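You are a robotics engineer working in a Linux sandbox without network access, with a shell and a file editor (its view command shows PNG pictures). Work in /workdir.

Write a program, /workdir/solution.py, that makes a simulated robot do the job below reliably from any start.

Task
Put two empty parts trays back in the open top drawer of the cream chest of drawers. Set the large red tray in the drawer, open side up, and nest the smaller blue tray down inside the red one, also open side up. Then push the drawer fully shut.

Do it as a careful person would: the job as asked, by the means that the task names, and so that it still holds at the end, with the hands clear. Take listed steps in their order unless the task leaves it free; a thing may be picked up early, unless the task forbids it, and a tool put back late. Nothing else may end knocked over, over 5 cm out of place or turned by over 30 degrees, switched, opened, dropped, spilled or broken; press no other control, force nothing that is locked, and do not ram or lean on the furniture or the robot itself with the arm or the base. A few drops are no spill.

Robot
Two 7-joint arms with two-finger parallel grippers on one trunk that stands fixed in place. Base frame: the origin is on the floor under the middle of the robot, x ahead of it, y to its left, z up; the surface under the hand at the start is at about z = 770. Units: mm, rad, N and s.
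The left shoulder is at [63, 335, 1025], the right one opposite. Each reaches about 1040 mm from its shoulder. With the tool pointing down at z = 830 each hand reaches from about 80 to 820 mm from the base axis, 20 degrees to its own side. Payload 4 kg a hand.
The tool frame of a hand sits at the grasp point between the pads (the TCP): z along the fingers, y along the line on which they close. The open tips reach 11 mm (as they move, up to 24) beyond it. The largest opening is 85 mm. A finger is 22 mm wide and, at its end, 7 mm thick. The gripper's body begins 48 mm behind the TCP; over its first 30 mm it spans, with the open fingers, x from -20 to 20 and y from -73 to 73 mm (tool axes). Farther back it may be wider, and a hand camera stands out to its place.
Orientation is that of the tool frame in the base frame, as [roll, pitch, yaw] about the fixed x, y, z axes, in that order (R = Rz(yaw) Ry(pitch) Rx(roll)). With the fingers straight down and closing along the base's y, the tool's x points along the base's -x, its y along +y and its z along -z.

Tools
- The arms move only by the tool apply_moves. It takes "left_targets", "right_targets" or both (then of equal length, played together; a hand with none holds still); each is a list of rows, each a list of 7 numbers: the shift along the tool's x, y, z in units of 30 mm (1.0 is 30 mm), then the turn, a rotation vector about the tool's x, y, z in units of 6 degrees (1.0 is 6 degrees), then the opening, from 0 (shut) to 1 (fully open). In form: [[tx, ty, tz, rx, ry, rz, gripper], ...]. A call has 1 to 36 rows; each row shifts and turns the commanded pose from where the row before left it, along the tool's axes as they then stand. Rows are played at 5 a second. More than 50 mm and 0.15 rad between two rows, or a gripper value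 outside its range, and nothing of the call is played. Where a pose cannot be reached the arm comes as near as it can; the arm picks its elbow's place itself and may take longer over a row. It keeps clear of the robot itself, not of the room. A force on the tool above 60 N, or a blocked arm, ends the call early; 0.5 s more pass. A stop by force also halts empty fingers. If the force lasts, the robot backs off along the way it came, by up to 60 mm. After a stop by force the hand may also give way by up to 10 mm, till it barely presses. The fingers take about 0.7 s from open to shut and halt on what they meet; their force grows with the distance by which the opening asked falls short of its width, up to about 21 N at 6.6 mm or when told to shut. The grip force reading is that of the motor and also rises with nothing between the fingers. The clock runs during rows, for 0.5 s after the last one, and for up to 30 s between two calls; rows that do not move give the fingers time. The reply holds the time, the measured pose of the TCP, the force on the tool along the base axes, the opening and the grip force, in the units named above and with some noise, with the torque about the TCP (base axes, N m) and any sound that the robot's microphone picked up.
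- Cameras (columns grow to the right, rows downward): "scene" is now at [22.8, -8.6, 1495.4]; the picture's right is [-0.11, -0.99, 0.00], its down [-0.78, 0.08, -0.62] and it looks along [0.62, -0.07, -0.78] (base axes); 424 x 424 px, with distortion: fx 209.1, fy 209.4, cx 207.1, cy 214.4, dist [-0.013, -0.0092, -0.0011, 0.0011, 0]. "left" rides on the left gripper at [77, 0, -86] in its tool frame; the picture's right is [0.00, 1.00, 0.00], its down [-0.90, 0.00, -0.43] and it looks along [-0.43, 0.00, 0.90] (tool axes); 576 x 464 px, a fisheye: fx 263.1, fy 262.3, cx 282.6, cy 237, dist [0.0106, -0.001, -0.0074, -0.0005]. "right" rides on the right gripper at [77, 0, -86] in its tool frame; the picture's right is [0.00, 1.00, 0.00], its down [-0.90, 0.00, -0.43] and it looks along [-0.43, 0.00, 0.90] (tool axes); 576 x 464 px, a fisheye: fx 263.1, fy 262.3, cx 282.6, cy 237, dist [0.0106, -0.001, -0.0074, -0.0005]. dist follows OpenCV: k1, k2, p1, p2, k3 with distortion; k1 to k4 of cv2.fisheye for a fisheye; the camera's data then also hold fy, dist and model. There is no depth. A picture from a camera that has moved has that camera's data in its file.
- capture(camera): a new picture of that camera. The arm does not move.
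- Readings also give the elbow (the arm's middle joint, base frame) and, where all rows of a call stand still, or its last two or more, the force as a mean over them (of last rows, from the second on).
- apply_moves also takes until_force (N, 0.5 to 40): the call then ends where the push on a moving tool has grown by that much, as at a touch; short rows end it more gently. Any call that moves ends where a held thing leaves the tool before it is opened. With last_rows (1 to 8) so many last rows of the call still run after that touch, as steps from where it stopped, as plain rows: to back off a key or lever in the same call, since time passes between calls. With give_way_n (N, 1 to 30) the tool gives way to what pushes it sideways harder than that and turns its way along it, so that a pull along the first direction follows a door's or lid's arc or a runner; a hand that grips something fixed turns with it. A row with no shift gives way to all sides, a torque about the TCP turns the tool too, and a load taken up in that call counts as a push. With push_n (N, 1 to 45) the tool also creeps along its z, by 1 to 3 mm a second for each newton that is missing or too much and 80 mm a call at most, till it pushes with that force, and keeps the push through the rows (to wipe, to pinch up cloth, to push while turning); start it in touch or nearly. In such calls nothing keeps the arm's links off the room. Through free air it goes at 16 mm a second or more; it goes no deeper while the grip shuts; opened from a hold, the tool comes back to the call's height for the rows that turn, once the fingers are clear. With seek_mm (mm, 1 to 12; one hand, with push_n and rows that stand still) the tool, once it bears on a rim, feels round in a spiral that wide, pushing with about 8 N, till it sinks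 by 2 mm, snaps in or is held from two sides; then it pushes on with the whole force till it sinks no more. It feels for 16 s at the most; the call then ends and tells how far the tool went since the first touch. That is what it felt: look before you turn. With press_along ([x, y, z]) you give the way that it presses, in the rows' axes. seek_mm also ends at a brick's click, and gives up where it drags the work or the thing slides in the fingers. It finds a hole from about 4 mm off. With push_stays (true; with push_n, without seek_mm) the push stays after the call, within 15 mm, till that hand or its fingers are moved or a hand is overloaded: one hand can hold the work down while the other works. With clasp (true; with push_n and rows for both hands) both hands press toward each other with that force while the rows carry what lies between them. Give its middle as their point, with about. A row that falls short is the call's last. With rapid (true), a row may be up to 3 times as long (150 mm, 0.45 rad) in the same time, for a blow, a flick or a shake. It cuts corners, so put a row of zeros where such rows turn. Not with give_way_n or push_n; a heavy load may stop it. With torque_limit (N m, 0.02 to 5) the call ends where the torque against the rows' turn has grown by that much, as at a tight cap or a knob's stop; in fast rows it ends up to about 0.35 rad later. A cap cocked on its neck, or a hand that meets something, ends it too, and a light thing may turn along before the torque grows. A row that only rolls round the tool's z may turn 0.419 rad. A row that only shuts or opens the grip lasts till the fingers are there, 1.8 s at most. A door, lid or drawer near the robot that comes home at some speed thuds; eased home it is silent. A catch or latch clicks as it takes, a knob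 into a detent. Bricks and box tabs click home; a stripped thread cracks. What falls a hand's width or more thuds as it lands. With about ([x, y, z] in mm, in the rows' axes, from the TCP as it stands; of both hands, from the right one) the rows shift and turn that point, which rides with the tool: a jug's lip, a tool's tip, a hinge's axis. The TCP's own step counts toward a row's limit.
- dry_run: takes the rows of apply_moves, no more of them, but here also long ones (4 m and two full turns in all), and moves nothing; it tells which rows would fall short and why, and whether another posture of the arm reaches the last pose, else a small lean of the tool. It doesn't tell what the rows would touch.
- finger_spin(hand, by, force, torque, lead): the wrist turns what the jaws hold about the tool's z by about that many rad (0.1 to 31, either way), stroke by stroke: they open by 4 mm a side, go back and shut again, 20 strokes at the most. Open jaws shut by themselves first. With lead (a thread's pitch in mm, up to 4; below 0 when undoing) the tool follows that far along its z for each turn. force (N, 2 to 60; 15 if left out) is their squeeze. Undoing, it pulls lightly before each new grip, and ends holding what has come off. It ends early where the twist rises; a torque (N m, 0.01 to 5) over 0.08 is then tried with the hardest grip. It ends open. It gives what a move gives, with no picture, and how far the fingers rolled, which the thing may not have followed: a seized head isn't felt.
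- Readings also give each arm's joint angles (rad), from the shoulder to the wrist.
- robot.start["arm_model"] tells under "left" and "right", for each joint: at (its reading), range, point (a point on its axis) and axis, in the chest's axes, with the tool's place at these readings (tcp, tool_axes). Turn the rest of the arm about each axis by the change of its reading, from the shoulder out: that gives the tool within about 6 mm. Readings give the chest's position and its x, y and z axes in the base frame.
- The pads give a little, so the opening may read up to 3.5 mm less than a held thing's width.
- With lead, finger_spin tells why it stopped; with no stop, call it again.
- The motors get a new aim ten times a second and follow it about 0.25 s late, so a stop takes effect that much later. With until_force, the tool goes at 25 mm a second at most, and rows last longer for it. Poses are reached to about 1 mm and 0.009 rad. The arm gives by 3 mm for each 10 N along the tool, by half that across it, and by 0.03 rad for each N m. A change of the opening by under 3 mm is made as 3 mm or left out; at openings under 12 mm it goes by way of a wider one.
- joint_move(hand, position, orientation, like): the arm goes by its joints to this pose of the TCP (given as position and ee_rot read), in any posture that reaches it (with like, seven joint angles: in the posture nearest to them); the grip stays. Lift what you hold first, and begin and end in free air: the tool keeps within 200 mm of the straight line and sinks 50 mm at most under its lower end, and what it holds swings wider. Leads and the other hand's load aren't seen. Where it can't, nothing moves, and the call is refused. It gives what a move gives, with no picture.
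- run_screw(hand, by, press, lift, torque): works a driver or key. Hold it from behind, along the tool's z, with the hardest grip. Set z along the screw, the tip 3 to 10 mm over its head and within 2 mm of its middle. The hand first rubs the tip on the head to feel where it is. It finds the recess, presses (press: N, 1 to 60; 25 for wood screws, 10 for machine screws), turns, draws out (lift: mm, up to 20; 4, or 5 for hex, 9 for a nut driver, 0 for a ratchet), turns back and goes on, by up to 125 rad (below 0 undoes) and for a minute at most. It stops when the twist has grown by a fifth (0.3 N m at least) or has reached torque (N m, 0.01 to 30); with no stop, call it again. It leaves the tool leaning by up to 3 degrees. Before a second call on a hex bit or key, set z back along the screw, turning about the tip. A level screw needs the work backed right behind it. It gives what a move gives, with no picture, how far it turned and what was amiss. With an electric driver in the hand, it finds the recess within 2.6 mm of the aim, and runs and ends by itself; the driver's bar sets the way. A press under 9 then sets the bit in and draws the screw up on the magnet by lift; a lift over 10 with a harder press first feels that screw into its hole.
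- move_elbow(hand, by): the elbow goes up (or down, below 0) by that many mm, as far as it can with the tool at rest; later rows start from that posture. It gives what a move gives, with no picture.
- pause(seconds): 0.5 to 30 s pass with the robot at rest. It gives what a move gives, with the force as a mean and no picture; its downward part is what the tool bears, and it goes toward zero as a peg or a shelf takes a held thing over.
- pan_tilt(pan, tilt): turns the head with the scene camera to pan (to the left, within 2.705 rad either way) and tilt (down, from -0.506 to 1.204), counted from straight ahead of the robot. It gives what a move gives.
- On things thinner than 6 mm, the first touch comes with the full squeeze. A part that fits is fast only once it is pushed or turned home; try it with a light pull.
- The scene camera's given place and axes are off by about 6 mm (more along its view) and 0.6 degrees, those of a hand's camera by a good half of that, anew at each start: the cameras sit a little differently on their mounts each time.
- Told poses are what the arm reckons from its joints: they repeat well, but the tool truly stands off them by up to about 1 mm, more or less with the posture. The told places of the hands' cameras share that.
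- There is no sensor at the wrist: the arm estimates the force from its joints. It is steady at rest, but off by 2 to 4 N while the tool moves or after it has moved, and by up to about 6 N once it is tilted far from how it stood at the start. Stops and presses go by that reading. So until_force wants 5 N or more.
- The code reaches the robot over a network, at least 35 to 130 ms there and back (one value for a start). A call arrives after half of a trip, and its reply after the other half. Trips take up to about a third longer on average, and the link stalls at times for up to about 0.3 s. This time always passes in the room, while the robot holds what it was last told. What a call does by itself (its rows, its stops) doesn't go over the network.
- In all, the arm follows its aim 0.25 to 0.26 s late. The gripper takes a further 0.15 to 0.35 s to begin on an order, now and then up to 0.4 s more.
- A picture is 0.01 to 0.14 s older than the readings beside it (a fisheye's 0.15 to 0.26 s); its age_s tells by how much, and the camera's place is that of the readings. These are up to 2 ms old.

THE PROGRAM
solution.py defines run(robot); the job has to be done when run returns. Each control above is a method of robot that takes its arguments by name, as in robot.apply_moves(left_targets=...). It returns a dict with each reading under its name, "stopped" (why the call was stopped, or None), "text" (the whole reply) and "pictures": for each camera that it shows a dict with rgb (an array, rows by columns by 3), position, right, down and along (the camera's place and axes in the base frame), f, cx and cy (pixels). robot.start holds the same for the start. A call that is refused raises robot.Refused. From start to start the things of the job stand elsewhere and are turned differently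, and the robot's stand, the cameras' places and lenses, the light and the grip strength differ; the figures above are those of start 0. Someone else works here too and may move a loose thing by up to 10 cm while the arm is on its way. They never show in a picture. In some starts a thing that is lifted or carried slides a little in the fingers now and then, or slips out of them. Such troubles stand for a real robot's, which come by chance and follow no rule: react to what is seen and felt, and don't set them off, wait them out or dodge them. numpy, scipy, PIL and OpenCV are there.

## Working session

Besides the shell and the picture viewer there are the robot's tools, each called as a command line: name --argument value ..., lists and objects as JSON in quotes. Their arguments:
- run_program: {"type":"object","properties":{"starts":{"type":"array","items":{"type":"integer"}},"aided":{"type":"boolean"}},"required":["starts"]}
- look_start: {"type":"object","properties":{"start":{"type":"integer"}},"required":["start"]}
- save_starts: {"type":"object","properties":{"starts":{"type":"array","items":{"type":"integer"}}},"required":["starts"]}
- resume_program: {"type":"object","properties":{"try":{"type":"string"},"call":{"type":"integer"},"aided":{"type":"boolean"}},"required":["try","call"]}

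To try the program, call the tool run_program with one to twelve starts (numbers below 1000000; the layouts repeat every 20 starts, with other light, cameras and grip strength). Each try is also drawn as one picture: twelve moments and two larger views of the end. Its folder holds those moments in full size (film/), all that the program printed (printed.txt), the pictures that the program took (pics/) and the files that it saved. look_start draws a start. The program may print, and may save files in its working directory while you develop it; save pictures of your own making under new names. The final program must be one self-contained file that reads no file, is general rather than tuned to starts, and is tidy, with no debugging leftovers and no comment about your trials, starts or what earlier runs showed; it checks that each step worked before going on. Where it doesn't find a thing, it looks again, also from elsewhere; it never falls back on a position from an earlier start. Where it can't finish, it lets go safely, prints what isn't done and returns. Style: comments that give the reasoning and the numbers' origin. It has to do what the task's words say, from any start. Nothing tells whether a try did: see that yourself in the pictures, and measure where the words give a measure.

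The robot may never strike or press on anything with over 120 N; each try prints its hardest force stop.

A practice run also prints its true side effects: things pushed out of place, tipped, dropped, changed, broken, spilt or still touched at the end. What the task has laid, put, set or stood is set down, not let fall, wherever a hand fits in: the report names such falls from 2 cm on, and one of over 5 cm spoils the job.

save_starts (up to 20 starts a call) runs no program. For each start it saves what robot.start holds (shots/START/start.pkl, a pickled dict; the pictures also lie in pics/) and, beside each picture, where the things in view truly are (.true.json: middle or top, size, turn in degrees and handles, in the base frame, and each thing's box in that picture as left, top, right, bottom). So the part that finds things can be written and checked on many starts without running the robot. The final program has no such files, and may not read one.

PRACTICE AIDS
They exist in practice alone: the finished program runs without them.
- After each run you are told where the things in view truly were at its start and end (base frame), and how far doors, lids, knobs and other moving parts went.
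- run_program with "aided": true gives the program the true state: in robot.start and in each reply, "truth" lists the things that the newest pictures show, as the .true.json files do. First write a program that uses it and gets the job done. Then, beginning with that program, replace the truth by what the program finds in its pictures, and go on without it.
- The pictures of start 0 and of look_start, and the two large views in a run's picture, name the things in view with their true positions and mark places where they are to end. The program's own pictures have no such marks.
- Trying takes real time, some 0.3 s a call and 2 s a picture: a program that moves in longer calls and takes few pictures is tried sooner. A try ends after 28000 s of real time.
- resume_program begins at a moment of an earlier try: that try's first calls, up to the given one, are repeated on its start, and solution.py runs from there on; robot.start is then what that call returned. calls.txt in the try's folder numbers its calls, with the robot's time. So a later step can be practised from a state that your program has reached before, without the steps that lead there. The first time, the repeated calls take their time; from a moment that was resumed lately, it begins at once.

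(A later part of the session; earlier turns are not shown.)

```bash
cd /workdir && cat dev/p5_job.py
```

```text
# ---------------------------------------------------------------------------- the job

FINGERS_DOWN = pose_at(turn=(np.pi, 0, 0))
RELEASE_OPENING = 16  # frees the wall, yet the outer finger stays within the red tray
TRAVEL_HEIGHT = 105   # of an empty hand's TCP over the chest: the tips clear all trays


class Setback(Exception):
    """A step did not work out; the job goes on from a fresh look."""


class Job:
    def __init__(self, robot):
        self.body = Body(robot)
        self.chest = None
        self.trays = {}      # where each tray was last seen
        self.stowed = []     # trays that were set down at their place, and seen there
        self.carrier = None  # the arm that has a tray in its fingers
        self.shut = False

    # ---- looking

    def top_height(self):
        return self.chest.pose[2, 3] if self.chest else CHEST_HEIGHT

    def planner(self, colour):
        return Planner(self.body.arms, self.chest, self.trays, colour)

    def screens(self, colour):
        planner = self.planner(colour)
        return planner.furniture + planner.neighbours

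    def raised(self, tool):
        """The tool's pose, lifted to the travel height if it is below that."""
        return shifted(tool, (0, 0, max(self.top_height() + TRAVEL_HEIGHT - tool[2, 3], 0)))

    def free_path(self, arm, goal):
        return [*swing(arm, self.raised(self.body.tool(arm)), self.raised(goal)), goal]

    def park(self, arms):
        """Take hands out to their own sides, clear of the head's view and of each other."""
        paths = {}
        for arm in arms:
            place = (330, np.sign(arm.shoulder[1]) * 480, self.top_height() + 220)
            tool = self.body.tool(arm)
            if norm(tool[:3, 3] - place) > 30:
                roll = np.clip(arm.posture(tool)[1], -2, 2)
                paths[arm] = self.free_path(arm, rolled(arm, shifted(FINGERS_DOWN, place), roll))
        if paths:
            self.body.move_all(paths, RELEASE_OPENING, BRISK)

    def travel(self, arm, goal, opening):
        """Take an empty hand to a pose in free air, with the other one out of the way."""
        self.park([other for other in self.body.arms if other is not arm])
        self.body.move(arm, self.free_path(arm, goal), opening, BRISK)
        if not self.body.arrived(arm, goal):
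            raise Setback(f"the {arm.hand} hand did not get to its pose")

    def look_down(self, point, height, rolls=(0,)):
        """Views of a point from the nearer hand, held over it at this height over the chest."""
        arm = min(self.body.arms, key=lambda arm: abs(norm((point - arm.shoulder)[:2]) - 400))
        away = (point - arm.shoulder) * (1, 1, 0)
        place = arm.shoulder * (1, 1, 0) + unit(away) * np.clip(norm(away), 250, 520)
        views = []
        for roll in sorted(rolls, key=lambda roll: abs(roll - arm.posture(self.body.tool(arm))[1])):
            tool = shifted(FINGERS_DOWN, place + (0, 0, self.top_height() + height))
            self.travel(arm, rolled(arm, tool, roll), RELEASE_OPENING)
            views.append(self.body.look(arm.hand))
        return views

    def look_into_drawer(self):
        """Two views, half a turn apart, so that the camera's offset on the hand cancels."""
        middle = carry(self.chest.pose, [(self.chest.out / 2, 0, 0)])[0]
        return self.look_down(middle, 160, (-1.5, 1.5))

    def find_chest(self):
        """Find the chest from the head and measure it from close by."""
        self.park(self.body.arms)
        for side in (0, -450, 450):
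            self.body.face(np.array([500, side, CHEST_HEIGHT]))
            view = self.body.look("scene")
            fit = search_chest(view)
            if fit.support > 0.55:
                self.chest = Chest(fit.pose, fit.out)
                fit = fit_chest([view, *self.look_into_drawer()], self.chest)
                if fit.support > 0.55:
                    self.chest = Chest(fit.pose, fit.out)
                    self.body.mounts.update(fit.mounts)
                    return
                self.park(self.body.arms)
        raise GiveUp("the chest's open drawer was not found")

    def sight(self, colour, views):
        """Update a tray's pose from these views. False if they do not show it."""
        fit = find_tray(views, colour, self.chest, self.screens(colour), self.trays.get(colour))
        if fit:
            self.trays[colour] = fit.pose
        return fit is not None

    def survey(self, wanted):
        """Look for all trays that are still out, and further afield for the wanted one."""
        self.park(self.body.arms)
        views = [self.body.look("scene")]
        self.trays = {colour: self.trays[colour] for colour in self.stowed}
        seen = [colour for colour in TRAY_SIZE if colour not in self.stowed and self.sight(colour, views)]
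        if wanted in seen or self.sight(wanted, views + self.look_into_drawer((-1.5, 1.5))):
            return
        for side in (-450, 450, 0):
            point = carry(self.chest.pose, [(-200, side, 0)])[0]
            self.park(self.body.arms)
            self.body.face(point)
            if self.sight(wanted, [self.body.look("scene"), *self.look_down(point, 160, (2.5,))]):
                return
        raise GiveUp(f"the {wanted} tray was not found")

    def in_place(self, colour):
        """Whether the tray, as last seen, lies flat in the drawer or in the red tray."""
        if colour == "red":
            base, half = self.chest.pose @ pose_at((0, 0, DRAWER_FLOOR)), (self.chest.out, DRAWER_HALF_OUTSIDE)
        else:
            base, half = self.trays["red"] @ pose_at((0, 0, TRAY_FLOOR)), np.divide(TRAY_SIZE["red"][:2], 2)
        corners = carry(inv(base) @ self.trays[colour], tray_corners(colour))
        # A corner that rests on a rim would be some 40 mm too high.
        return (abs(corners) < (*half, 20)).all()

    # ---- moving a tray

    def hover(self, colour):
        """Bring a hand over the tray, until a look from there shows it where it was expected."""
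        move = None
        for _ in range(5):
            expected = self.trays[colour]
            move = move or self.planner(colour).next_move(expected)
            if move is None:
                raise Setback(f"no hand can take the {colour} tray where it lies")
            tool = expected @ move.grip.pose
            self.travel(move.arm, approach(tool, expected)[1], move.opening)
            if not self.sight(colour, [self.body.look("scene"), self.body.look(move.arm.hand)]):
                raise Setback(f"the {colour} tray is no longer in sight")
            change = inv(tool) @ self.trays[colour] @ move.grip.pose
            if norm(change[:3, 3]) < 12 and norm(turn_of(change)) < 5 * DEG:
                return move
            if norm(change[:3, 3]) > 25 or norm(turn_of(change)) > 8 * DEG:
                move = None
        raise Setback(f"the {colour} tray does not lie still")

    def pick(self, colour, move):
        """Pinch the tray's wall and lift it."""
        body, arm, tray = self.body, move.arm, self.trays[colour]
        tool = tray @ move.grip.pose
        near, hover = approach(tool, tray)
        if not body.move(arm, [hover, near], move.opening, CAREFUL, until_force=TOUCH):
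            body.move(arm, [hover], move.opening, LOADED)
            raise Setback("the fingers met something above the tray's floor")
        # The cameras give the height to a few mm; touching the floor gives a full, even grip.
        up = tray[:3, 2]
        body.move(arm, [shifted(tool, -22 * up)], move.opening, FEELING, until_force=TOUCH)
        body.move(arm, [shifted(body.tool(arm), (TIP_OVER_FLOOR + 2) * up)], move.opening, CAREFUL)
        body.set_fingers(arm, 0)
        if not body.holds(arm):
            body.set_fingers(arm, move.opening)
            body.move(arm, [near, hover], move.opening, LOADED)
            raise Setback("the fingers did not close on a wall")
        self.carrier = arm
        self.bear(approach(body.tool(arm), tray), (12, 0.05))

    def bear(self, path, speed, **options):
        """Move with the tray in hand. False if a touch ended the move."""
        free = self.body.move(self.carrier, path, 0, speed, **options)
        if not self.body.holds(self.carrier):
            self.carrier = None
            raise Setback("the tray slipped out of the fingers")
        return free

    def measure_hold(self, colour, hold, views):
        """The tool's pose in the held tray's frame, as the views show it: the tray may slide."""
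        tool = self.body.tool(self.carrier)
        fit = fit_tray(views, colour, tool @ inv(hold), HELD, self.screens(colour))
        if fit.support < 0.6:
            raise Setback("the tray is not where the fingers should hold it")
        self.trays[colour] = fit.pose
        return inv(fit.pose) @ tool

    def aim(self, colour, move, hold):
        """Look at the held tray and at its place. Gives the hold and the place as they are now."""
        views = [self.body.look("scene"), self.body.look(move.arm.hand)]
        hold = self.measure_hold(colour, hold, views)
        if not move.final:
            return hold, move.target
        if colour == "blue":
            self.sight("red", views)
        places = self.planner(colour).places(move.grip.wall)
        places = [place for place in places if place[:3, 0] @ move.target[:3, 0] > 0]
        if not places:
            raise Setback("the tray's place is not open from above")
        return hold, places[0]

    def deliver(self, colour, move):
        """Carry the lifted tray to the move's target, lower it till it bears, and let go."""
        body, arm = self.body, move.arm
        hold = move.grip.pose
        way = self.planner(colour).way(arm, hold, body.tool(arm) @ inv(hold), move.target)
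        if way is None or not self.bear(way, LOADED) or not body.arrived(arm, way[-1]):
            raise Setback("the arm cannot carry the tray there")
        hold, target = self.aim(colour, move, hold)

        def over(height):
            return shifted(target, (0, 0, height)) @ hold

        if move.final:
            # Down to 125 mm only the tray is in the drawer; from there the hand is, too.
            if not self.bear([over(CARRY_HEIGHT - DRAWER_FLOOR - 20), over(125)], LOADED):
                raise Setback("the tray met something on its way into the drawer")
            hold, target = self.aim(colour, move, hold)
            if not self.bear([over(120), over(62)], CAREFUL, until_force=TOUCH):
                raise Setback("the hand met something in the drawer")
            hold, target = self.aim(colour, move, hold)
        if self.bear([over(58), over(12)], CAREFUL, until_force=TOUCH):
            self.bear([over(-15)], FEELING, until_force=TOUCH)
        if abs(body.tool(arm)[2, 3] - over(0)[2, 3]) > 13:
            raise Setback("the tray did not come to rest at the expected height")
        self.trays[colour] = body.tool(arm) @ inv(hold)
        self.let_go()

    def let_go(self):
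        arm, self.carrier = self.carrier, None
        self.body.set_fingers(arm, RELEASE_OPENING)
        self.body.move(arm, [shifted(self.body.tool(arm), (0, 0, 55))], RELEASE_OPENING, (12, 0.05))

    def put_down_anywhere(self):
        if self.carrier:
            self.body.move(self.carrier, [shifted(self.body.tool(self.carrier), (0, 0, -310))], 0, CAREFUL,
                           until_force=TOUCH)
            self.let_go()

    def inspect(self, arm, colours):
        """Look into the drawer from above; only what is seen at its place counts as stowed."""
        self.body.move(arm, [shifted(self.raised(self.body.tool(arm)), (0, 0, -60))], RELEASE_OPENING, LOADED)
        views = [self.body.look("scene"), self.body.look(arm.hand)]
        self.stowed = []
        for colour in colours:
            if not (self.sight(colour, views) and self.in_place(colour)):
                raise Setback(f"the {colour} tray does not lie at its place")
            self.stowed.append(colour)

    def move_tray(self, colour):
        self.survey(colour)
        move = self.hover(colour)
        self.pick(colour, move)
        self.deliver(colour, move)
        if move.final:
            self.inspect(move.arm, self.stowed + [colour])

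    # ---- shutting the drawer

    def pusher(self, out, aside):
        """The tool's pose with the shut fingertips on the front of a drawer that is this far out.

        The tips bear between the handle and the front's upper edge. Near the robot the hand
        stands steep; toward the chest it leans back, to stay clear of the top.
        """
        lean = np.interp(out, (60, 300), (30, 15)) * DEG
        tips = pose_at((out + DRAWER_FACE, aside, DRAWER_FRONT_TOP - 35), (0, 0, np.pi))
        return (self.chest.pose @ tips @ FINGERS_DOWN @ pose_at(turn=(0, lean, 0))
                @ pose_at((-11, 0, -FINGER_TIP)))

    def shut_drawer(self):
        body = self.body
        outs = np.linspace(self.chest.out + 25, 20, 10)

        def cost(choice):
            tools = np.array([self.pusher(out, choice[1]) for out in (*outs, -20)])
            return strain(choice[0], tools).max() + abs(choice[1]) / 200

        def pushed_to():
            return carry(inv(self.chest.pose) @ body.tool(arm), [(11, 0, FINGER_TIP)])[0, 0] - DRAWER_FACE

        arm, aside = min(product(body.arms, (0, -120, 120)), key=cost)
        first = self.pusher(outs[0], aside)
        self.travel(arm, shifted(first, (0, 0, 60)), 0)
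        if not body.move(arm, [first], 0, CAREFUL, until_force=TOUCH):
            raise Setback("the hand met something before the drawer")
        # The runners may take up to 40 N, so a stop at less is not yet the end of the way.
        for force in (20, 40):
            ahead = [self.pusher(out, aside) for out in outs if out < pushed_to()]
            if not ahead or body.move(arm, ahead, 0, CAREFUL, until_force=force):
                break
        stops = []
        for force in (15, 40, 40, 40):
            blocked = not body.move(arm, [self.pusher(-25, aside)], 0, (1.5, 0.02), until_force=force)
            stops.append(pushed_to())
            # Home: it stopped flush with the chest, and a harder push got it no further.
            if blocked and len(stops) > 1 and stops[-2] - stops[-1] < 2 and stops[-1] < 12:
                self.shut = True
                break
        body.move(arm, [self.pusher(pushed_to() + 70, aside)], 0, LOADED)
        if not self.shut:
            raise GiveUp(f"the drawer stops {stops[-1]:.0f} mm before it is shut")

    # ---- the whole

    def work(self):
        self.find_chest()
        for _ in range(14):  # two to four moves of trays and the drawer, the rest for setbacks
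            try:
                left = [colour for colour in ("red", "blue") if colour not in self.stowed]
                if left:
                    self.move_tray(left[0])
                else:
                    self.shut_drawer()
                    return
            except Setback as setback:
                print(f"Trying again: {setback}.")
                self.put_down_anywhere()
        raise GiveUp("too many setbacks")


def run(robot):
    job = Job(robot)
    try:
        job.work()
        print("Done: the trays are nested in the drawer, and the drawer is shut.")
    except (GiveUp, Setback, robot.Refused) as reason:
        undone = [f"the {colour} tray is not put away" for colour in ("red", "blue") if colour not in job.stowed]
        print(f"Not done ({reason}): " + ", ".join(undone + ["the drawer is not shut."]))
        job.put_down_anywhere()
    job.park(job.body.arms)
```

```bash
cd /workdir && cat dev/hook.py dev/build.py dev/util.py dev/show.sh dev/ed.py dev/t9.py dev/t6.py dev/t5.py dev/t3.py
```

```text
# development hook
import pickle as _pk, time as _tm
np.set_printoptions(precision=1,suppress=True,linewidth=200)
_T={}; _LOG=[]; _N={'red':'reject tray','blue':'strap tray','green':'passed sample tray'}
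_out=open('dbg.txt','w')
def _p(*a): print(*a,file=_out,flush=True)
class _Spy:
    def __init__(s,r): s.r=r; s.start=r.start; s.Refused=r.Refused; s.n=0; s.last=r.start; s.note(r.start)
    def note(s,x):
        for t in x.get('truth',[]): _T[t['name']]=t
    def __getattr__(s,n):
        def f(**k):
            x=getattr(s.r,n)(**k); s.n+=1; s.note(x)
            if n=='capture':
                _LOG.append(dict(n=s.n,camera=k['camera'],picture=x['pictures'][k['camera']],readings={a:b for a,b in s.last.items() if a!='pictures'},truth=dict(_T)))
            elif 'time_s' in x:
                s.last=x
                for h in HANDS:
                    if h+'_targets' in k or k.get('hand')==h:
                        _p('  #%d t%.0f'%(s.n,x['time_s']),h[0],len(k.get(h+'_targets',[])),k.get('until_force',''),np.array(x[h+'_position']),'F',np.array(x[h+'_wrist_force']),'op',x[h+'_opening'],'q',np.round(x[h+'_joint angles'],2).tolist(),(x['stopped'] or '')[:110],x.get('heard',''))
            return x
        return f
def _err(pose,col):
    t=_T.get(_N[col]); c=carry(pose,[(0,0,TRAY_SIZE[col][2]/2)])[0]
    s='at %s yaw %.0f tilt %.1f'%(c,yaw_of(pose)/DEG,tilt_of(pose)/DEG)
    if t: s+=' ERR %s yaw %.1f truetilt %s'%(c-t['centre'],(yaw_of(pose)/DEG-t['yaw']+90)%180-90,t['tilt'])
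    return s
def _wrap(owner,name,after):
    g=globals() if owner is None else None
    f=g[name] if g else getattr(owner,name)
    def w(*a,**k):
        r=f(*a,**k); after(r,*a); return r
    if g: g[name]=w
    else: setattr(owner,name,w)
_wrap(None,'find_tray',lambda r,v,col,*a:_p('find',col,[x.camera for x in v],None if r is None else '%s sup %.2f'%(_err(r.pose,col),r.support)))
_wrap(None,'fit_tray',lambda r,v,col,pose,fr,*a:fr is HELD and _p('held',col,_err(r.pose,col),'sup %.2f'%r.support,'moved',(inv(pose)@r.pose)[:3,3],turn_of(inv(pose)@r.pose)/DEG))
def _ch(r,v,*a):
    s=''
    d=_T.get('insole chest second column first drawer'); i=_T.get('insole chest second column first drawer inside')
    if d and i:
        if 'chest' not in _T:
            c=np.array(i['top']); h=np.array(d['handles'][0]); _T['chest']=pose_at(c,(0,0,np.arctan2(h[1]-c[1],h[0]-c[0])))@pose_at((264-d['now'],0,228))
        e=inv(_T['chest'])@r.pose; s='ERR %s yaw %.1f out %.1f'%(e[:3,3],yaw_of(e)/DEG,r.out-d['now'])
    _p('chest',[x.camera for x in v],r.pose[:3,3],'yaw %.1f out %.1f sup %.2f'%(yaw_of(r.pose)/DEG,r.out,r.support),s)
_wrap(None,'fit_chest',_ch)
def _mv(m,P,*a):
    if m is None: return _p('PLAN none')
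    l=inv(P.chest.pose)@m.target; g=m.grip.pose
    _p('PLAN',P.colour,'%s w%d lean%d s%d op%d %s (%d,%d,%d)'%(m.arm.hand,m.grip.wall,round(np.arcsin(g[2,0])/DEG),g[1-m.grip.wall%2,3],m.opening,'final' if m.final else 'spot',l[0,3],l[1,3],yaw_of(l)/DEG))
_wrap(Planner,'next_move',_mv)
_si=Setback.__init__
Setback.__init__=lambda s,m:(_si(s,m),_p('SETBACK',m))[0]
_run=run
def run(robot):
    s=_Spy(robot)
    try: _run(s)
    finally: _pk.dump(dict(start={k:v for k,v in robot.start.items()},log=_LOG),open('log.pkl','wb'))
import glob,sys
parts=sorted(glob.glob('/workdir/dev/p[0-9]_*.py'))
s='\n\n'.join(open(p).read() for p in parts)
open('/workdir/dev/sol.py','w').write(s)
for extra in sys.argv[1:]: s+='\n\n'+open('/workdir/dev/'+extra).read()
open('/workdir/solution.py','w').write(s)
import sys,time; sys.path.insert(0,'/workdir/dev')
from sol import *
import sol, pickle
from cam import load
np.set_printoptions(precision=1,suppress=True,linewidth=200)
NAMES={'red':'reject tray','blue':'strap tray','green':'passed sample tray'}
def true_chest(T):
    d=T['insole chest second column first drawer']; c=np.array(T['insole chest second column first drawer inside']['top']); h=np.array(d['handles'][0])
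    return Chest(pose_at(c,(0,0,np.arctan2(h[1]-c[1],h[0]-c[0])))@pose_at((264-d['now'],0,228)),d['now'])
def true_tray(T,col):
    t=T.get(NAMES[col])
    return None if t is None else pose_at(np.array(t['centre'])-(0,0,t['size'][2]/2),(0,0,t['yaw']*DEG))
def err(a,b):
    d=inv(b)@a; y=(yaw_of(d)/DEG+90)%180-90
    return np.array([*d[:3,3],y,tilt_of(d)/DEG])
def start_views(s):
    sc=[b for h in HANDS for b in Arm(s,h).outline(s)]
    return {c:View(c,p,sc,np.zeros(6)) for c,p in s['pictures'].items()}
def draw(view,items,sc=2):
    im=cv2.resize(view.picture['rgb'][...,::-1],None,fx=sc,fy=sc,interpolation=cv2.INTER_CUBIC)
    for model,pose,out in items:
        E,S=model(carry(inv(pose),[view.eye])[0],pose,out)
        for e in E:
            P=carry(pose,e.points); seen=view.sees(carry(pose,e.points-3*np.sign(e.inward)),S)
            for p,v in zip(view.project(P),seen):
                if abs(p).max()<2000: cv2.circle(im,tuple(((p+.5)*sc-.5).round().astype(int).tolist()),1,(0,255,0) if v else (255,0,255),-1)
    return im
def mont(ims,cols,out='/workdir/m0.png'):
    h=max(i.shape[0] for i in ims);w=max(i.shape[1] for i in ims)
    M=np.zeros((h*((len(ims)+cols-1)//cols),w*cols,3),np.uint8)
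    for k,i in enumerate(ims): M[h*(k//cols):h*(k//cols)+i.shape[0],w*(k%cols):w*(k%cols)+i.shape[1]]=i
    cv2.imwrite(out,M)
import glob
def loadrun(n,s='*'):
    d=glob.glob('/workdir/runs/%03d_start%s'%(n,s))[0]; L=pickle.load(open(d+'/log.pkl','rb')); arms=[Arm(L['start'],h) for h in HANDS]; out={}
    for l in L['log']:
        v=View(l['camera'],l['picture'],[b for a in arms for b in a.outline(l['readings'])],np.zeros(6)); v.truth=l['truth']; v.readings=l['readings']; out[l['n']]=v
    return out
def traymodel(col,screens=()):
    half=np.multiply(TRAY_SIZE[col],(.5,.5,1))
    return lambda eye,*_:([Edge(*silhouette(half*(-1,-1,0),half,eye,TRAY_CORNER),col,0)],list(screens))
#!/bin/bash
# show.sh run start [grep pattern]
d=/workdir/runs/$(printf %03d $1)_start$2; echo "== $d"
sed "s/ q \[[^]]*\]//; s/stopped in row/STOP/; s/ ([a-z]* hand): the force on the tool changed.*asked.*commanded[a-z ]*//; s/  */ /g; s/\[ /[/g; s/'scene', //; s/\([0-9][0-9][0-9]\)\.[0-9]\?/\1/g; s/'//g" $d/dbg.txt | grep -E "${3:-.}" | grep -v green | cut -c1-${4:-170}

def sub(p,*pairs):
    p='/workdir/dev/'+p; s=open(p).read()
    for a,b in zip(pairs[::2],pairs[1::2]):
        assert s.count(a)==1,(p,a,s.count(a)); s=s.replace(a,b)
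    open(p,'w').write(s)
def cut(p,a,b,new):
    p='/workdir/dev/'+p; s=open(p).read(); i=s.index(a); j=s.index(b,i) if b else len(s); open(p,'w').write(s[:i]+new+s[j:])
from util import *
for s in sys.argv[2:]:
    d=glob.glob('/workdir/runs/%03d_start%s'%(int(sys.argv[1]),s))[0]; L=pickle.load(open(d+'/log.pkl','rb'))
    for l in L['log']:
        for h in HANDS:
            op=l['readings'][h+'_opening']
            if 1.5<op<10 and l['camera']==h:
                T=tool_pose(l['readings'],h); c=min(('red','blue'),key=lambda c:abs(norm(T[:3,3]-l['truth'][NAMES[c]]['centre'])-TRAY_SIZE[c][0]/2)); t=l['truth'][NAMES[c]]
                y=T[:3,1]; x=np.cross(y,(0,0,-1)); d=t['centre']-T[:3,3]
                print(s,l['n'],c,'lean %.0f'%(np.arcsin(T[2,0])/DEG),np.array([d@x,d@y,d[2]]),'tilt',t['tilt'],'span',t['foot_top_z'][1]-t['foot_top_z'][0]-TRAY_SIZE[c][2],'foot %.0f'%(t['foot_top_z'][0]-T[2,3]),op,l['readings'][h+'_finger_force'])
from util import *
def desc(m,tc):
    if m is None: return 'NONE'
    l=inv(tc.pose)@m.target; g=m.grip.pose
    return '%s w%d lean%d s%d %s'%(m.arm.hand[0],m.grip.wall,round(np.arcsin(g[2,0])/DEG),g[1-m.grip.wall%2,3],'F%d'%l[1,3] if m.final else 'spot(%d,%d,%d)'%(l[0,3],l[1,3],yaw_of(l)/DEG))
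if __name__=='__main__':
  for i in range(20):
    s,T=load(i); tc=true_chest(T); arms=[Arm(s,h) for h in HANDS]; trays={c:true_tray(T,c) for c in ('red','blue')}; o=[]
    for col in ('red','blue'):
        for k in range(3):
            t=time.time(); m=Planner(arms,tc,trays,col).next_move(trays[col]); o.append(col+' '+desc(m,tc)+' %.1fs'%(time.time()-t))
            if m is None: break
            trays[col]=m.target
            if m.final: break
    print(i,' | '.join(o))
from util import *
for i in range(20):
    s,T=load(i); V=start_views(s); tc=true_chest(T); o=[]
    for col in ('red','blue'):
        for vs in ([V['scene']],list(V.values())):
            t=time.time(); f=find_tray(vs,col,tc,tc.solids()); t=time.time()-t
            o.append('None %.1fs'%t if f is None else '%s %.2f %.1fs'%(err(f.pose,true_tray(T,col)).round().astype(int),f.support,t))
    print(i,' | '.join(o))
from util import *
for i in range(20):
    s,T=load(i); V=start_views(s); tc=true_chest(T); t=time.time()
    f=search_chest(V['scene']); t=time.time()-t
    g=fit_chest(list(V.values()),Chest(f.pose,f.out))
    print(i,err(f.pose,tc.pose)[:4],round(f.out),round(f.support,2),'|',err(g.pose,tc.pose)[:4],round(g.out,1),round(g.support,2),g.spread[:3],round(t,1))
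    if i==6: mont([draw(v,[(chest_model,g.pose,g.out)],1.5) for v in list(V.values())[:2]],2)
```

```bash
cd /workdir && dev/show.sh 6 1 | head -150
```

```text
== /workdir/runs/006_start1
 #1 t4 l 16 [329 480 1220] F [0.3 -0.2 -0.9] op 15.8 
 #1 t4 r 16 [329 -480 1219] F [1.4 0.3 -0.4] op 15.5 
chest [scene] [536 -145 1006] yaw -173 out 298 sup 0.79 ERR [-2.6 -4.9 3.9] yaw 0.4 out -1.9
chest [scene] [388 20.1 998] yaw 130 out 439 sup 0.11 ERR [127 -185 -4.6] yaw -55.5 out 139
chest [scene] [533 -145 1007] yaw -173 out 296 sup 0.79 ERR [1.2 -5.3 4. ] yaw 0.5 out -3.1
 #4 t9 r 11 [391 -161 1165] F [1.3 1.2 -1.2] op 15.5 
 #6 t15 r 26 [388 -161 1165] F [-0.9 0.1 0.6] op 15.5 
chest [right, right] [534 -150 1006 ] yaw -173 out 297 sup 0.85 ERR [-0.1 -0. 3. ] yaw 0.4 out -2.3
 #8 t18 r 11 [329 -480 1227] F [1.4 -0.1 0.5] op 15.5 
find red [scene] at [720 -336 1022] yaw -102 tilt 4.7 ERR [22. -6.2 -5.6] yaw -4.4 truetilt 0 sup 0.93
find blue [scene] at [843 304 1039] yaw -145 tilt 2.4 ERR [-25.4 -11.6 16.3] yaw -2.9 truetilt 0 sup 1.00
PLAN red right w0 lean20 s0 op44 spot (-125,-40,89)
 #10 t24 r 17 [677 -477 1107] F [-1.1 0.9 0.4] op 43.6 
find red [right] at [698 -330 1023 ] yaw -98 tilt 1.8 ERR [0.1 -0.6 -5. ] yaw 0.2 truetilt 0 sup 0.98
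PLAN red right w2 lean30 s56 op44 final (126,20,89)
 #13 t28 r 10 [741 -186 1102] F [-0.9 1.4 1.2] op 43.6 
find red [right] at [698 -329 1031 ] yaw -98 tilt 0.0 ERR [0.2 0.3 3. ] yaw -0.1 truetilt 0 sup 1.00
 #16 t32 r 16 7 [774 -191 1059] F [-0.7 2.9 0.6] op 43.6 
 #17 t36 r 19 7 [774 -191 1031] F [-2.3 2.9 0.8] op 43.9 STOP 17
 #18 t37 r 4 [774 -191 1037] F [-1.2 1.2 -1.8] op 43.6 
 #19 t39 r 4 [774 -191 1037] F [-0.8 0.9 -1.2] op 4.0 
 #20 t41 r 9 [745 -186 1107] F [0.3 2.2 -1.3] op 4.0 
 #21 t46 r 20 [450 -31.7 1107] F [-0.3 0.2 0.9] op 4.0 
held red at [410 -185 1100] yaw -83 tilt 1.6 ERR [-1.1 -0.9 6.6] yaw -0.5 truetilt 3 sup 0.97 moved [1.1 -1.3 1.7] [-0.7 -1.1 -0. ]
 #24 t49 r 10 [451 -30.4 939] F [-2.3 1.1 -1. ] op 4.0 
held red at [411 -184 929] yaw -84 tilt 1.2 ERR [-0.2 -0.4 8.7] yaw 0.3 truetilt 4 sup 1.00 moved [0.5 -0. 1.7] [-0.4 -1.1 -0.3]
 #27 t52 r 15 7 [449 -30.4 877] F [0.7 2. -1.4] op 4.0 
held red at [410 -185 865] yaw -83 tilt 0.4 ERR [-1.2 -1.3 9.5] yaw -0.3 truetilt 5 sup 1.00 moved [0.9 -0.8 0.8] [-0.2 -0.4 -0.1]
 #30 t56 r 12 7 [449 -29.8 828] F [-0.3 2.1 1.2] op 4.0 
 #31 t58 r 13 7 [449 -30.3 810] F [0. 1.5 1.8] op 4.0 STOP 11
 #32 t60 r 4 [449 -29.5 810] F [-0.6 0.7 0.2] op 15.8 
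 #33 t62 r 7 [449 -29.6 866] F [-1.6 2.4 0.3] op 15.8 
 #34 t65 r 10 [449 -29.7 1050] F [-1.6 1.9 0. ] op 15.8 
find red [right] at [413 -186 802] yaw -83 tilt 0.0 ERR [1.2 -2.3 2.6] yaw 0.0 truetilt 0 sup 0.99
 #37 t70 r 18 [330 -480 1225] F [0. 2.6 -0.2] op 15.8 
find blue [scene] at [844 304 1038] yaw -145 tilt 2.6 ERR [-24.9 -11.3 15.9] yaw -3.2 truetilt 0 sup 1.00
PLAN blue left w0 lean30 s0 op44 spot (-124,-280,89)
 #39 t75 l 14 [727 261 1126] F [0. -0.5 0.3] op 43.9 
find blue [left] at [874 314 1022] yaw -143 tilt 0.0 ERR [5.1 -1.6 -0.9] yaw -0.5 truetilt 0 sup 1.00
PLAN blue left w0 lean30 s0 op44 spot (-124,-280,89)
 #42 t76 l 3 [758 262 1106] F [0.9 -0.4 0.4] op 43.9 
find blue [left] at [875 315 1021] yaw -142 tilt 0.0 ERR [6.8 -0.7 -1.5] yaw -0.2 truetilt 0 sup 0.98
 #45 t80 l 15 7 [779 240 1055] F [1.2 -0.9 0.1] op 43.9 
 #46 t84 l 19 7 [779 240 1030] F [1.6 -1.8 0.4] op 43.9 STOP 16
 #47 t86 l 4 [778 240 1036] F [2. -1.4 -0.5] op 43.9 
 #48 t88 l 4 [778 240 1036] F [1.9 -1. -1.1] op 4.0 
 #49 t90 l 9 [761 263 1106 ] F [0.9 -0.1 -0.9] op 4.0 
 #50 t92 l 14 [707 153 1109] F [0.7 -1.2 0.3] op 0.0 STOP 7 (left hand): the held thing left the tool; the commanded pose is now the measured one 
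SETBACK the tray slipped out of the fingers
 #51 t96 l 15 [328 479 1224] F [-0.2 1.4 0.5] op 15.8 
find blue [scene] at [779 292 1041] yaw -135 tilt 3.7 ERR [-30.8 -9.8 18.9] yaw -4.0 truetilt 0 sup 0.99
PLAN blue left w0 lean10 s0 op44 final (125,26,-89)
 #53 t100 l 14 [684 215 1129] F [0. -0.1 -0.4] op 43.9 
find blue [left] at [815 301 1015] yaw -131 tilt 0.7 ERR [5.3 -0.8 -7.4] yaw 0.4 truetilt 0 sup 1.00
PLAN none
SETBACK no hand can take the blue tray where it lies
 #56 t104 l 14 [329 480 1224] F [0.8 -0.5 -0.1] op 15.8 
find blue [scene] at [778 292 1042] yaw -135 tilt 3.5 ERR [-31.3 -9.9 19.4] yaw -3.9 truetilt 0 sup 0.99
PLAN blue left w0 lean10 s0 op44 final (125,26,-89)
 #58 t108 l 14 [684 215 1126] F [0.4 -0.1 0.2] op 43.9 
find blue [left] at [815 301 1016] yaw -131 tilt 0.5 ERR [5.3 -0.3 -6.9] yaw 0.3 truetilt 0 sup 1.00
PLAN none
SETBACK no hand can take the blue tray where it lies
 #61 t112 l 14 [330 482 1226] F [0.9 -0.2 -0.3] op 15.8 
find blue [scene] at [780 292 1041] yaw -135 tilt 3.5 ERR [-29.7 -9.1 18.2] yaw -3.8 truetilt 0 sup 0.99
PLAN blue left w0 lean10 s0 op44 final (125,26,-89)
 #63 t117 l 14 [684 214 1126] F [0.3 -0.3 0.1] op 43.9 
find blue [left] at [815 301 1015] yaw -131 tilt 0.4 ERR [5.8 -0.5 -7.9] yaw 0.3 truetilt 0 sup 1.00
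PLAN none
SETBACK no hand can take the blue tray where it lies
 #66 t120 l 14 [330 481 1223] F [-0.4 -0.6 -0.8] op 15.8 
find blue [scene] at [779 292 1041] yaw -135 tilt 3.6 ERR [-30.4 -9.6 18.7] yaw -3.7 truetilt 0 sup 0.99
PLAN blue left w0 lean10 s0 op44 final (125,26,-89)
 #68 t125 l 14 [687 217 1125] F [0. -0.7 0.2] op 43.9 
find blue [left] at [815 301 1016] yaw -131 tilt 0.5 ERR [5.4 -0.5 -6.8] yaw 0.3 truetilt 0 sup 1.00
PLAN none
SETBACK no hand can take the blue tray where it lies
 #71 t129 l 14 [328 479 1225] F [0.5 0.6 -1. ] op 15.8 
find blue [scene] at [779 292 1041] yaw -135 tilt 3.6 ERR [-30.4 -9.3 18.9] yaw -3.7 truetilt 0 sup 0.99
PLAN blue left w0 lean10 s0 op44 final (125,26,-89)
 #73 t133 l 14 [686 218 1126] F [-0.4 -0.3 0.9] op 43.9 
find blue [left] at [815 301 1015] yaw -131 tilt 0.5 ERR [5.8 -0.6 -7.6] yaw 0.3 truetilt 0 sup 1.00
PLAN none
SETBACK no hand can take the blue tray where it lies
 #76 t137 l 14 [328 478 1225] F [0.8 -0.9 -0.3] op 15.8 
find blue [scene] at [779 292 1041] yaw -135 tilt 3.3 ERR [-30.3 -9.4 18.8] yaw -3.6 truetilt 0 sup 0.99
PLAN blue left w0 lean10 s0 op44 final (125,26,-89)
 #78 t142 l 14 [686 216 1126] F [1.9 -0.7 -0.3] op 43.9 
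find blue [left] at [815 301 1015] yaw -131 tilt 0.6 ERR [5.6 -0.3 -7.1] yaw 0.3 truetilt 0 sup 1.00
PLAN none
SETBACK no hand can take the blue tray where it lies
 #81 t146 l 14 [329 480 1224] F [0.1 -0.7 0.2] op 15.8 
find blue [scene] at [780 292 1041] yaw -135 tilt 3.8 ERR [-29.7 -9.1 18.3] yaw -4.1 truetilt 0 sup 0.99
PLAN blue left w0 lean10 s0 op44 final (125,26,-89)
 #83 t150 l 14 [685 218 1127] F [0.9 -0.2 0.2] op 43.9 
find blue [left] at [815 300 1015] yaw -131 tilt 0.5 ERR [5.7 -1.3 -7.7] yaw 0.3 truetilt 0 sup 1.00
PLAN none
SETBACK no hand can take the blue tray where it lies
 #86 t154 l 14 [329 479 1224] F [1.8 -0.2 -1. ] op 15.8 
find blue [scene] at [779 292 1041] yaw -135 tilt 3.7 ERR [-30.8 -9.6 18.7] yaw -3.9 truetilt 0 sup 0.99
PLAN blue left w0 lean10 s0 op44 final (125,26,-89)
 #88 t158 l 14 [684 216 1127] F [0.8 -0.2 -0.3] op 43.9 
find blue [left] at [816 300 1015] yaw -131 tilt 0.6 ERR [6. -1.3 -7.7] yaw 0.3 truetilt 0 sup 1.00
PLAN none
SETBACK no hand can take the blue tray where it lies
 #91 t162 l 14 [329 481 1224] F [1. 0.1 -0.6] op 15.8 
find blue [scene] at [778 292 1042] yaw -135 tilt 3.3 ERR [-31.5 -9.9 19.5] yaw -3.9 truetilt 0 sup 0.99
PLAN blue left w0 lean10 s0 op44 final (125,26,-89)
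 #93 t167 l 14 [684 215 1126] F [1.1 -1.6 0.1] op 43.9 
find blue [left] at [815 301 1015] yaw -131 tilt 0.5 ERR [5.3 -0.6 -7.6] yaw 0.3 truetilt 0 sup 1.00
PLAN none
SETBACK no hand can take the blue tray where it lies
 #96 t171 l 14 [329 480 1225] F [0.2 -0.1 -0.5] op 15.8 
find blue [scene] at [780 292 1041] yaw -135 tilt 3.8 ERR [-30. -9.2 18.5] yaw -3.8 truetilt 0 sup 0.99
PLAN blue left w0 lean10 s0 op44 final (125,26,-89)
 #98 t175 l 14 [685 216 1126] F [0.8 -1.2 -0.6] op 43.9 
find blue [left] at [815 302 1016] yaw -131 tilt 0.4 ERR [5.5 0.1 -6.8] yaw 0.3 truetilt 0 sup 1.00
PLAN none
SETBACK no hand can take the blue tray where it lies
 #101 t179 l 14 [329 480 1226] F [-0.1 0. 1.2] op 15.8 
find blue [scene] at [779 292 1042] yaw -135 tilt 3.5 ERR [-30.7 -9.7 19.1] yaw -3.8 truetilt 0 sup 0.99
PLAN blue left w0 lean10 s0 op44 final (125,26,-89)
 #103 t184 l 14 [684 215 1127] F [1.4 0.6 0.4] op 43.9 
find blue [left] at [815 301 1016] yaw -131 tilt 0.5 ERR [5.5 -0.3 -6.8] yaw 0.3 truetilt 0 sup 1.00
PLAN none
SETBACK no hand can take the blue tray where it lies
 #106 t188 l 14 [329 481 1224] F [-0.2 -0.2 -0.3] op 15.8 
find blue [scene] at [779 292 1041] yaw -135 tilt 3.6 ERR [-30.2 -9.3 18.7] yaw -3.7 truetilt 0 sup 0.99
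PLAN blue left w0 lean10 s0 op44 final (125,26,-89)
 #108 t192 l 14 [686 216 1126] F [-0.4 0.5 -2. ] op 43.9 
find blue [left] at [815 301 1015] yaw -131 tilt 0.2 ERR [5.2 -0.3 -7.8] yaw 0.3 truetilt 0 sup 1.00
PLAN none
SETBACK no hand can take the blue tray where it lies
 #111 t196 l 14 [329 480 1226] F [1.1 -0.4 -1.1] op 15.8 
```

```bash
cd /workdir && dev/show.sh 6 6 | head -110; cd dev; python3 t9.py 6 1 6 19 3; ls ../runs/006_start1
```

```text
== /workdir/runs/006_start6
 #1 t4 l 15 [329 480 1220 ] F [0.9 -0.9 0.6] op 15.7 
 #1 t4 r 15 [330 -480 1220] F [-0.6 1.4 -0.4] op 16.1 
chest [scene] [736 -308 1005] yaw -138 out 302 sup 0.94 ERR [-2.3 -4. -4.2] yaw 0.0 out 2.7
chest [scene] [332 679 998 ] yaw -145 out 131 sup 0.14 ERR [-359 -1010 -12. ] yaw -6.9 out -168
chest [scene] [992 -200 1001] yaw -132 out 442 sup 0.19 ERR [-265 86.2 -8.4] yaw 5.4 out 142
 #4 t9 r 9 [581 -402 1164] F [-1.1 1. 0.9] op 16.1 
 #6 t15 r 26 [580 -403 1167] F [-0.7 0.4 -0.4] op 16.1 
chest [right, right] [739 -308 1008] yaw -137 out 302 sup 0.92 ERR [-4.5 -2. -1.8] yaw 0.4 out 2.7
 #8 t17 r 9 [330 -480 1228] F [-0.2 1. 0.6] op 16.1 
find red [scene] at [846 -239 1031] yaw -49 tilt 0.0 ERR [36.8 -2.3 -2.2] yaw 0.5 truetilt 0 sup 1.00
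find blue [scene] at [568 295 1028] yaw -8 tilt 0.0 ERR [-4.6 1.5 -0.9] yaw -0.4 truetilt 0 sup 1.00
PLAN red right w2 lean20 s0 op44 final (129,20,90)
 #10 t24 r 24 [734 -139 1110] F [0.1 -0.4 0.1] op 44.1 
find red [right] at [810 -236 1033] yaw -50 tilt 0.0 ERR [0.7 0.4 -0.9] yaw -0.5 truetilt 0 sup 0.96
PLAN red right w2 lean20 s0 op44 final (129,20,90)
 #13 t25 r 3 [700 -136 1113] F [1.1 1.9 0.7] op 44.1 
find red [right] at [810 -236 1032] yaw -50 tilt 0.0 ERR [0.9 0.5 -1.3] yaw -0.5 truetilt 0 sup 0.93
 #16 t29 r 13 7 [714 -124 1060] F [-2.1 0.5 1.8] op 44.1 
 #17 t32 r 19 7 [714 -123 1037] F [-1.3 1.3 2.4] op 44.1 STOP 15
 #18 t34 r 4 [714 -123 1043] F [-3.3 0.2 0.7] op 44.1 
 #19 t36 r 4 [714 -123 1043 ] F [-2.8 0. 0.4] op 3.8 
 #20 t38 r 9 [701 -136 1113] F [-1. 1.1 -1.7] op 3.8 
 #21 t42 r 14 [557 -301 1110 ] F [-0.2 0.8 -0.8] op 3.8 
held red at [662 -408 1095] yaw -48 tilt 5.2 ERR [6.4 2.5 -4.3] yaw 0.1 truetilt 1 sup 0.89 moved [1.7 3.6 -5.4] [-5.5 1.2 0.2]
 #24 t44 r 10 [551 -303 940] F [-0.5 0.7 1.3] op 3.8 
held red at [659 -408 921] yaw -47 tilt 2.7 ERR [8.5 4.4 -11.2] yaw 0.6 truetilt 5 sup 0.95 moved [0.4 4.1 -6.6] [2.9 0.5 0.4]
 #27 t49 r 16 7 [550 -303 885] F [-2. 1.7 1.6] op 3.8 
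held red at [659 -408 861] yaw -50 tilt 5.3 ERR [10. 6.8 -18.4] yaw -1.5 truetilt 3 sup 0.98 moved [0.1 4. -7.2] [3.9 -3.3 -1.7]
 #30 t52 r 15 7 [549 -308 851] F [-0.8 0.9 0.3] op 3.8 
 #31 t56 r 13 7 [549 -309 824] F [-1.4 2.1 1.6] op 3.8 
SETBACK the tray did not come to rest at the expected height
 #32 t57 r 36 7 [549 -308 815] F [-1.7 1.3 3.1] op 3.8 STOP 5
 #33 t59 r 4 [548 -308 814] F [-1. 1.7 1.2] op 16.1 
 #34 t61 r 7 [548 -308 870] F [-0.5 0.2 -0.9] op 16.1 
 #35 t65 r 16 [329 -478 1228] F [-2.3 1. 0.4] op 16.1 
find red [scene] at [636 -412 805] yaw -47 tilt 0.0 ERR [-12.2 4.5 -0.9] yaw 0.2 truetilt 0 sup 0.98
find blue [scene] at [568 295 1028] yaw -8 tilt 0.0 ERR [-4.8 1.5 -0.9] yaw -0.4 truetilt 0 sup 1.00
PLAN red right w2 lean0 s0 op18 final (129,20,90)
 #37 t70 r 16 [535 -303 881] F [-1.7 0.5 1.5] op 18.9 
find red [right] at [649 -417 804] yaw -46 tilt 0.0 ERR [0.6 -0.2 -1.5] yaw 0.5 truetilt 0 sup 1.00
 #40 t74 r 14 [548 -309 882] F [-1.2 1.9 2. ] op 18.9 
find red [right] at [649 -417 804] yaw -47 tilt 0.0 ERR [0.5 0. -1.2] yaw 0.4 truetilt 0 sup 1.00
 #43 t77 r 13 7 [547 -309 831] F [-1.1 0.1 1.6] op 18.9 
 #44 t80 r 19 7 [548 -309 809] F [-0.4 0.8 2.4] op 19.2 STOP 13
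 #45 t82 r 4 [547 -308 815] F [-0.3 1.8 -0.5] op 18.9 
 #46 t83 r 4 [547 -308 815] F [-0.4 1.7 -0.5] op 3.8 
 #47 t86 r 8 [547 -308 885] F [-0.4 0.5 -1.6] op 3.8 
 #48 t89 r 12 [557 -300 1107] F [-1.8 1.1 -0.6] op 3.8 
held red at [659 -410 1098] yaw -48 tilt 0.9 ERR [2.2 -0.4 0.6] yaw 0.3 truetilt 0 sup 0.81 moved [2.1 1.7 -2.3] [-0.1 -0.8 0.3]
 #51 t91 r 9 [556 -300 940] F [-0.7 2.2 1.3] op 3.8 
held red at [658 -409 927] yaw -47 tilt 1.0 ERR [3.8 0.3 -1.2] yaw 0.6 truetilt 1 sup 0.86 moved [1. 1.6 -1.9] [0.5 -0.8 0.4]
 #54 t95 r 15 7 [554 -300 882] F [-0.8 0.5 0.7] op 3.8 
held red at [660 -406 858] yaw -48 tilt 6.9 ERR [7.7 3.9 -10.7] yaw -0.1 truetilt 2 sup 0.93 moved [0.3 2.8 -8.7] [-6.7 -1.5 -0.4]
 #57 t99 r 16 7 [549 -306 844] F [-1.3 1.4 0.6] op 3.8 
 #58 t102 r 14 7 [549 -306 818] F [0.3 2.1 5.1] op 5.6 
SETBACK the tray did not come to rest at the expected height
 #59 t104 r 36 7 [549 -307 815] F [-2.2 1.4 1.7] op 5.2 STOP 4
 #60 t106 r 4 [549 -306 814] F [-3.1 2. 0. ] op 16.1 
 #61 t108 r 7 [549 -306 869] F [-0.8 1.3 1. ] op 16.1 
 #62 t112 r 16 [331 -480 1229] F [-1.2 1.5 -0.2] op 16.1 
find red [scene] at [638 -410 805] yaw -47 tilt 0.0 ERR [-11.9 4.9 -0.9] yaw 0.6 truetilt 0 sup 0.98
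find blue [scene] at [568 295 1028] yaw -8 tilt 0.0 ERR [-4.8 1.6 -0.9] yaw -0.4 truetilt 0 sup 1.00
PLAN none
SETBACK no hand can take the red tray where it lies
find red [scene] at [638 -410 805] yaw -47 tilt 0.0 ERR [-11.8 5. -0.9] yaw 0.6 truetilt 0 sup 0.98
find blue [scene] at [568 295 1028] yaw -8 tilt 0.0 ERR [-4.9 1.5 -0.9] yaw -0.5 truetilt 0 sup 1.00
PLAN none
SETBACK no hand can take the red tray where it lies
find red [scene] at [638 -409 805] yaw -47 tilt 0.0 ERR [-11.9 5.1 -0.9] yaw 0.6 truetilt 0 sup 0.98
find blue [scene] at [568 295 1028] yaw -8 tilt 0.0 ERR [-5. 1.6 -0.9] yaw -0.5 truetilt 0 sup 1.00
PLAN none
SETBACK no hand can take the red tray where it lies
find red [scene] at [637 -409 805] yaw -47 tilt 0.0 ERR [-12.1 5.1 -0.9] yaw 0.6 truetilt 0 sup 0.98
find blue [scene] at [568 295 1028] yaw -8 tilt 0.0 ERR [-4.8 1.6 -0.9] yaw -0.4 truetilt 0 sup 1.00
PLAN none
SETBACK no hand can take the red tray where it lies
find red [scene] at [638 -409 805] yaw -47 tilt 0.0 ERR [-11.7 5.1 -0.9] yaw 0.5 truetilt 0 sup 0.98
find blue [scene] at [568 295 1028] yaw -8 tilt 0.0 ERR [-5. 1.5 -0.9] yaw -0.4 truetilt 0 sup 1.00
PLAN none
SETBACK no hand can take the red tray where it lies
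find red [scene] at [637 -409 805] yaw -47 tilt 0.0 ERR [-12.1 5.1 -0.9] yaw 0.5 truetilt 0 sup 0.98
find blue [scene] at [568 295 1028] yaw -8 tilt 0.0 ERR [-4.9 1.6 -0.9] yaw -0.4 truetilt 0 sup 1.00
PLAN none
SETBACK no hand can take the red tray where it lies
find red [scene] at [638 -409 805] yaw -48 tilt 0.0 ERR [-12. 5.1 -0.9] yaw 0.5 truetilt 0 sup 0.98
find blue [scene] at [568 295 1028] yaw -8 tilt 0.0 ERR [-5. 1.5 -0.9] yaw -0.5 truetilt 0 sup 1.00
PLAN none
SETBACK no hand can take the red tray where it lies
find red [scene] at [638 -410 805] yaw -47 tilt 0.0 ERR [-11.8 5. -0.9] yaw 0.6 truetilt 0 sup 0.98
find blue [scene] at [568 295 1028] yaw -8 tilt 0.0 ERR [-4.9 1.6 -0.9] yaw -0.4 truetilt 0 sup 1.00
PLAN none
SETBACK no hand can take the red tray where it lies
find red [scene] at [637 -409 805] yaw -47 tilt 0.0 ERR [-12.1 5.1 -0.9] yaw 0.5 truetilt 0 sup 0.98
find blue [scene] at [568 295 1028] yaw -8 tilt 0.0 ERR [-5. 1.6 -0.9] yaw -0.4 truetilt 0 sup 1.00
PLAN none
SETBACK no hand can take the red tray where it lies
find red [scene] at [638 -409 805] yaw -47 tilt 0.0 ERR [-11.9 5.1 -0.9] yaw 0.5 truetilt 0 sup 0.98
find blue [scene] at [568 295 1028] yaw -8 tilt 0.0 ERR [-5. 1.5 -0.9] yaw -0.4 truetilt 0 sup 1.00
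PLAN none
SETBACK no hand can take the red tray where it lies
find red [scene] at [638 -409 805] yaw -47 tilt 0.0 ERR [-12. 5.1 -0.9] yaw 0.6 truetilt 0 sup 0.98
find blue [scene] at [568 295 1028] yaw -8 tilt 0.0 ERR [-4.9 1.5 -0.9] yaw -0.4 truetilt 0 sup 1.00
PLAN none
SETBACK no hand can take the red tray where it lies
find red [scene] at [637 -409 805] yaw -47 tilt 0.0 ERR [-12.1 5.1 -0.9] yaw 0.5 truetilt 0 sup 0.98
find blue [scene] at [568 295 1028] yaw -8 tilt 0.0 ERR [-4.9 1.6 -0.9] yaw -0.4 truetilt 0 sup 1.00
PLAN none
SETBACK no hand can take the red tray where it lies
1 23 red lean 30 [-55.8 147.8 -13.5] tilt 3 span 11.0 foot -44 4.0 40.1
1 26 red lean 31 [-56.5 148.4 -18.2] tilt 4 span 19.0 foot -52 4.0 40.3
1 29 red lean 31 [-56.  148.5 -21.6] tilt 5 span 27.0 foot -60 4.0 39.7
6 23 red lean 20 [ -0.4 147.8 -10. ] tilt 1 span 3.0 foot -36 3.8 18.6
6 26 red lean 25 [  0.8 148.3  -7.3] tilt 5 span 20.0 foot -42 3.8 18.5
6 29 red lean 23 [ -0.6 148.   -5.1] tilt 3 span 17.0 foot -38 3.8 18.6
6 50 red lean 0 [  0.4 148.   -9.7] tilt 0 span 2.0 foot -36 3.8 18.8
6 53 red lean -0 [  0.1 148.  -11.6] tilt 1 span 6.0 foot -40 3.8 19.1
6 56 red lean -1 [  0.4 147.7 -13.9] tilt 2 span 14.0 foot -46 3.8 18.4
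19 20 red lean 30 [-26.  147.9 -10.1] tilt 1 span 3.0 foot -36 3.9 17.5
19 23 red lean 31 [-26.5 148.3  -3.2] tilt 2 span 15.0 foot -35 3.9 16.6
19 26 red lean 30 [-26.  148.6  -3.4] tilt 2 span 13.0 foot -34 3.9 16.5
19 44 red lean -0 [  1.5 147.5  -6.6] tilt 0 span 3.0 foot -34 3.9 16.2
19 47 red lean 1 [  1.2 147.7  -2.5] tilt 2 span 9.0 foot -32 3.9 16.7
19 50 red lean -1 [  1.2 148.6  -0.7] tilt 2 span 13.0 foot -33 3.9 17.1
19 68 red lean 0 [  1.4 147.8  -8.1] tilt 0 span 3.0 foot -34 3.9 16.0
19 71 red lean 0 [  1.9 147.8  -4. ] tilt 1 span 7.0 foot -32 3.9 16.8
19 74 red lean -1 [  1.6 147.6  -1.6] tilt 2 span 15.0 foot -34 3.9 17.2
19 94 blue lean 10 [ -0.6 123.2 -14.4] tilt 1 span 3.0 foot -35 3.9 16.4
19 97 blue lean 10 [ -0.4 123.4 -12.5] tilt 1 span 3.0 foot -34 3.9 16.7
19 100 blue lean 10 [ -0.5 123.2 -12.7] tilt 1 span 3.0 foot -34 3.9 16.7
19 120 blue lean -0 [   1.7 -123.5  -16.4] tilt 0 span 1.0 foot -36 3.9 16.5
19 123 blue lean -1 [   0.3 -122.7  -12.5] tilt 2 span 10.0 foot -38 3.9 16.5
19 126 blue lean -1 [   0.5 -123.4  -11.5] tilt 2 span 11.0 foot -38 3.9 16.5
3 20 red lean 30 [-22.4 148.1  -9.1] tilt 0 span 1.0 foot -35 4.1 40.4
3 23 red lean 31 [-22.4 147.7  -6. ] tilt 2 span 10.0 foot -36 4.1 40.3
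3 26 red lean 33 [-22.  148.   -7.3] tilt 3 span 16.0 foot -40 4.1 39.7
3 46 blue lean 0 [  0.2 123.  -17.8] tilt 0 span 2.0 foot -39 4.1 39.8
3 49 blue lean 3 [  0.6 123.2 -12.4] tilt 4 span 17.0 foot -41 4.1 40.2
3 52 blue lean 8 [  2.6 123.1 -12.9] tilt 8 span 29.0 foot -48 4.1 40.1
calls.txt
dbg.txt
film
film.png
log.pkl
pics
printed.txt
solution.py
```

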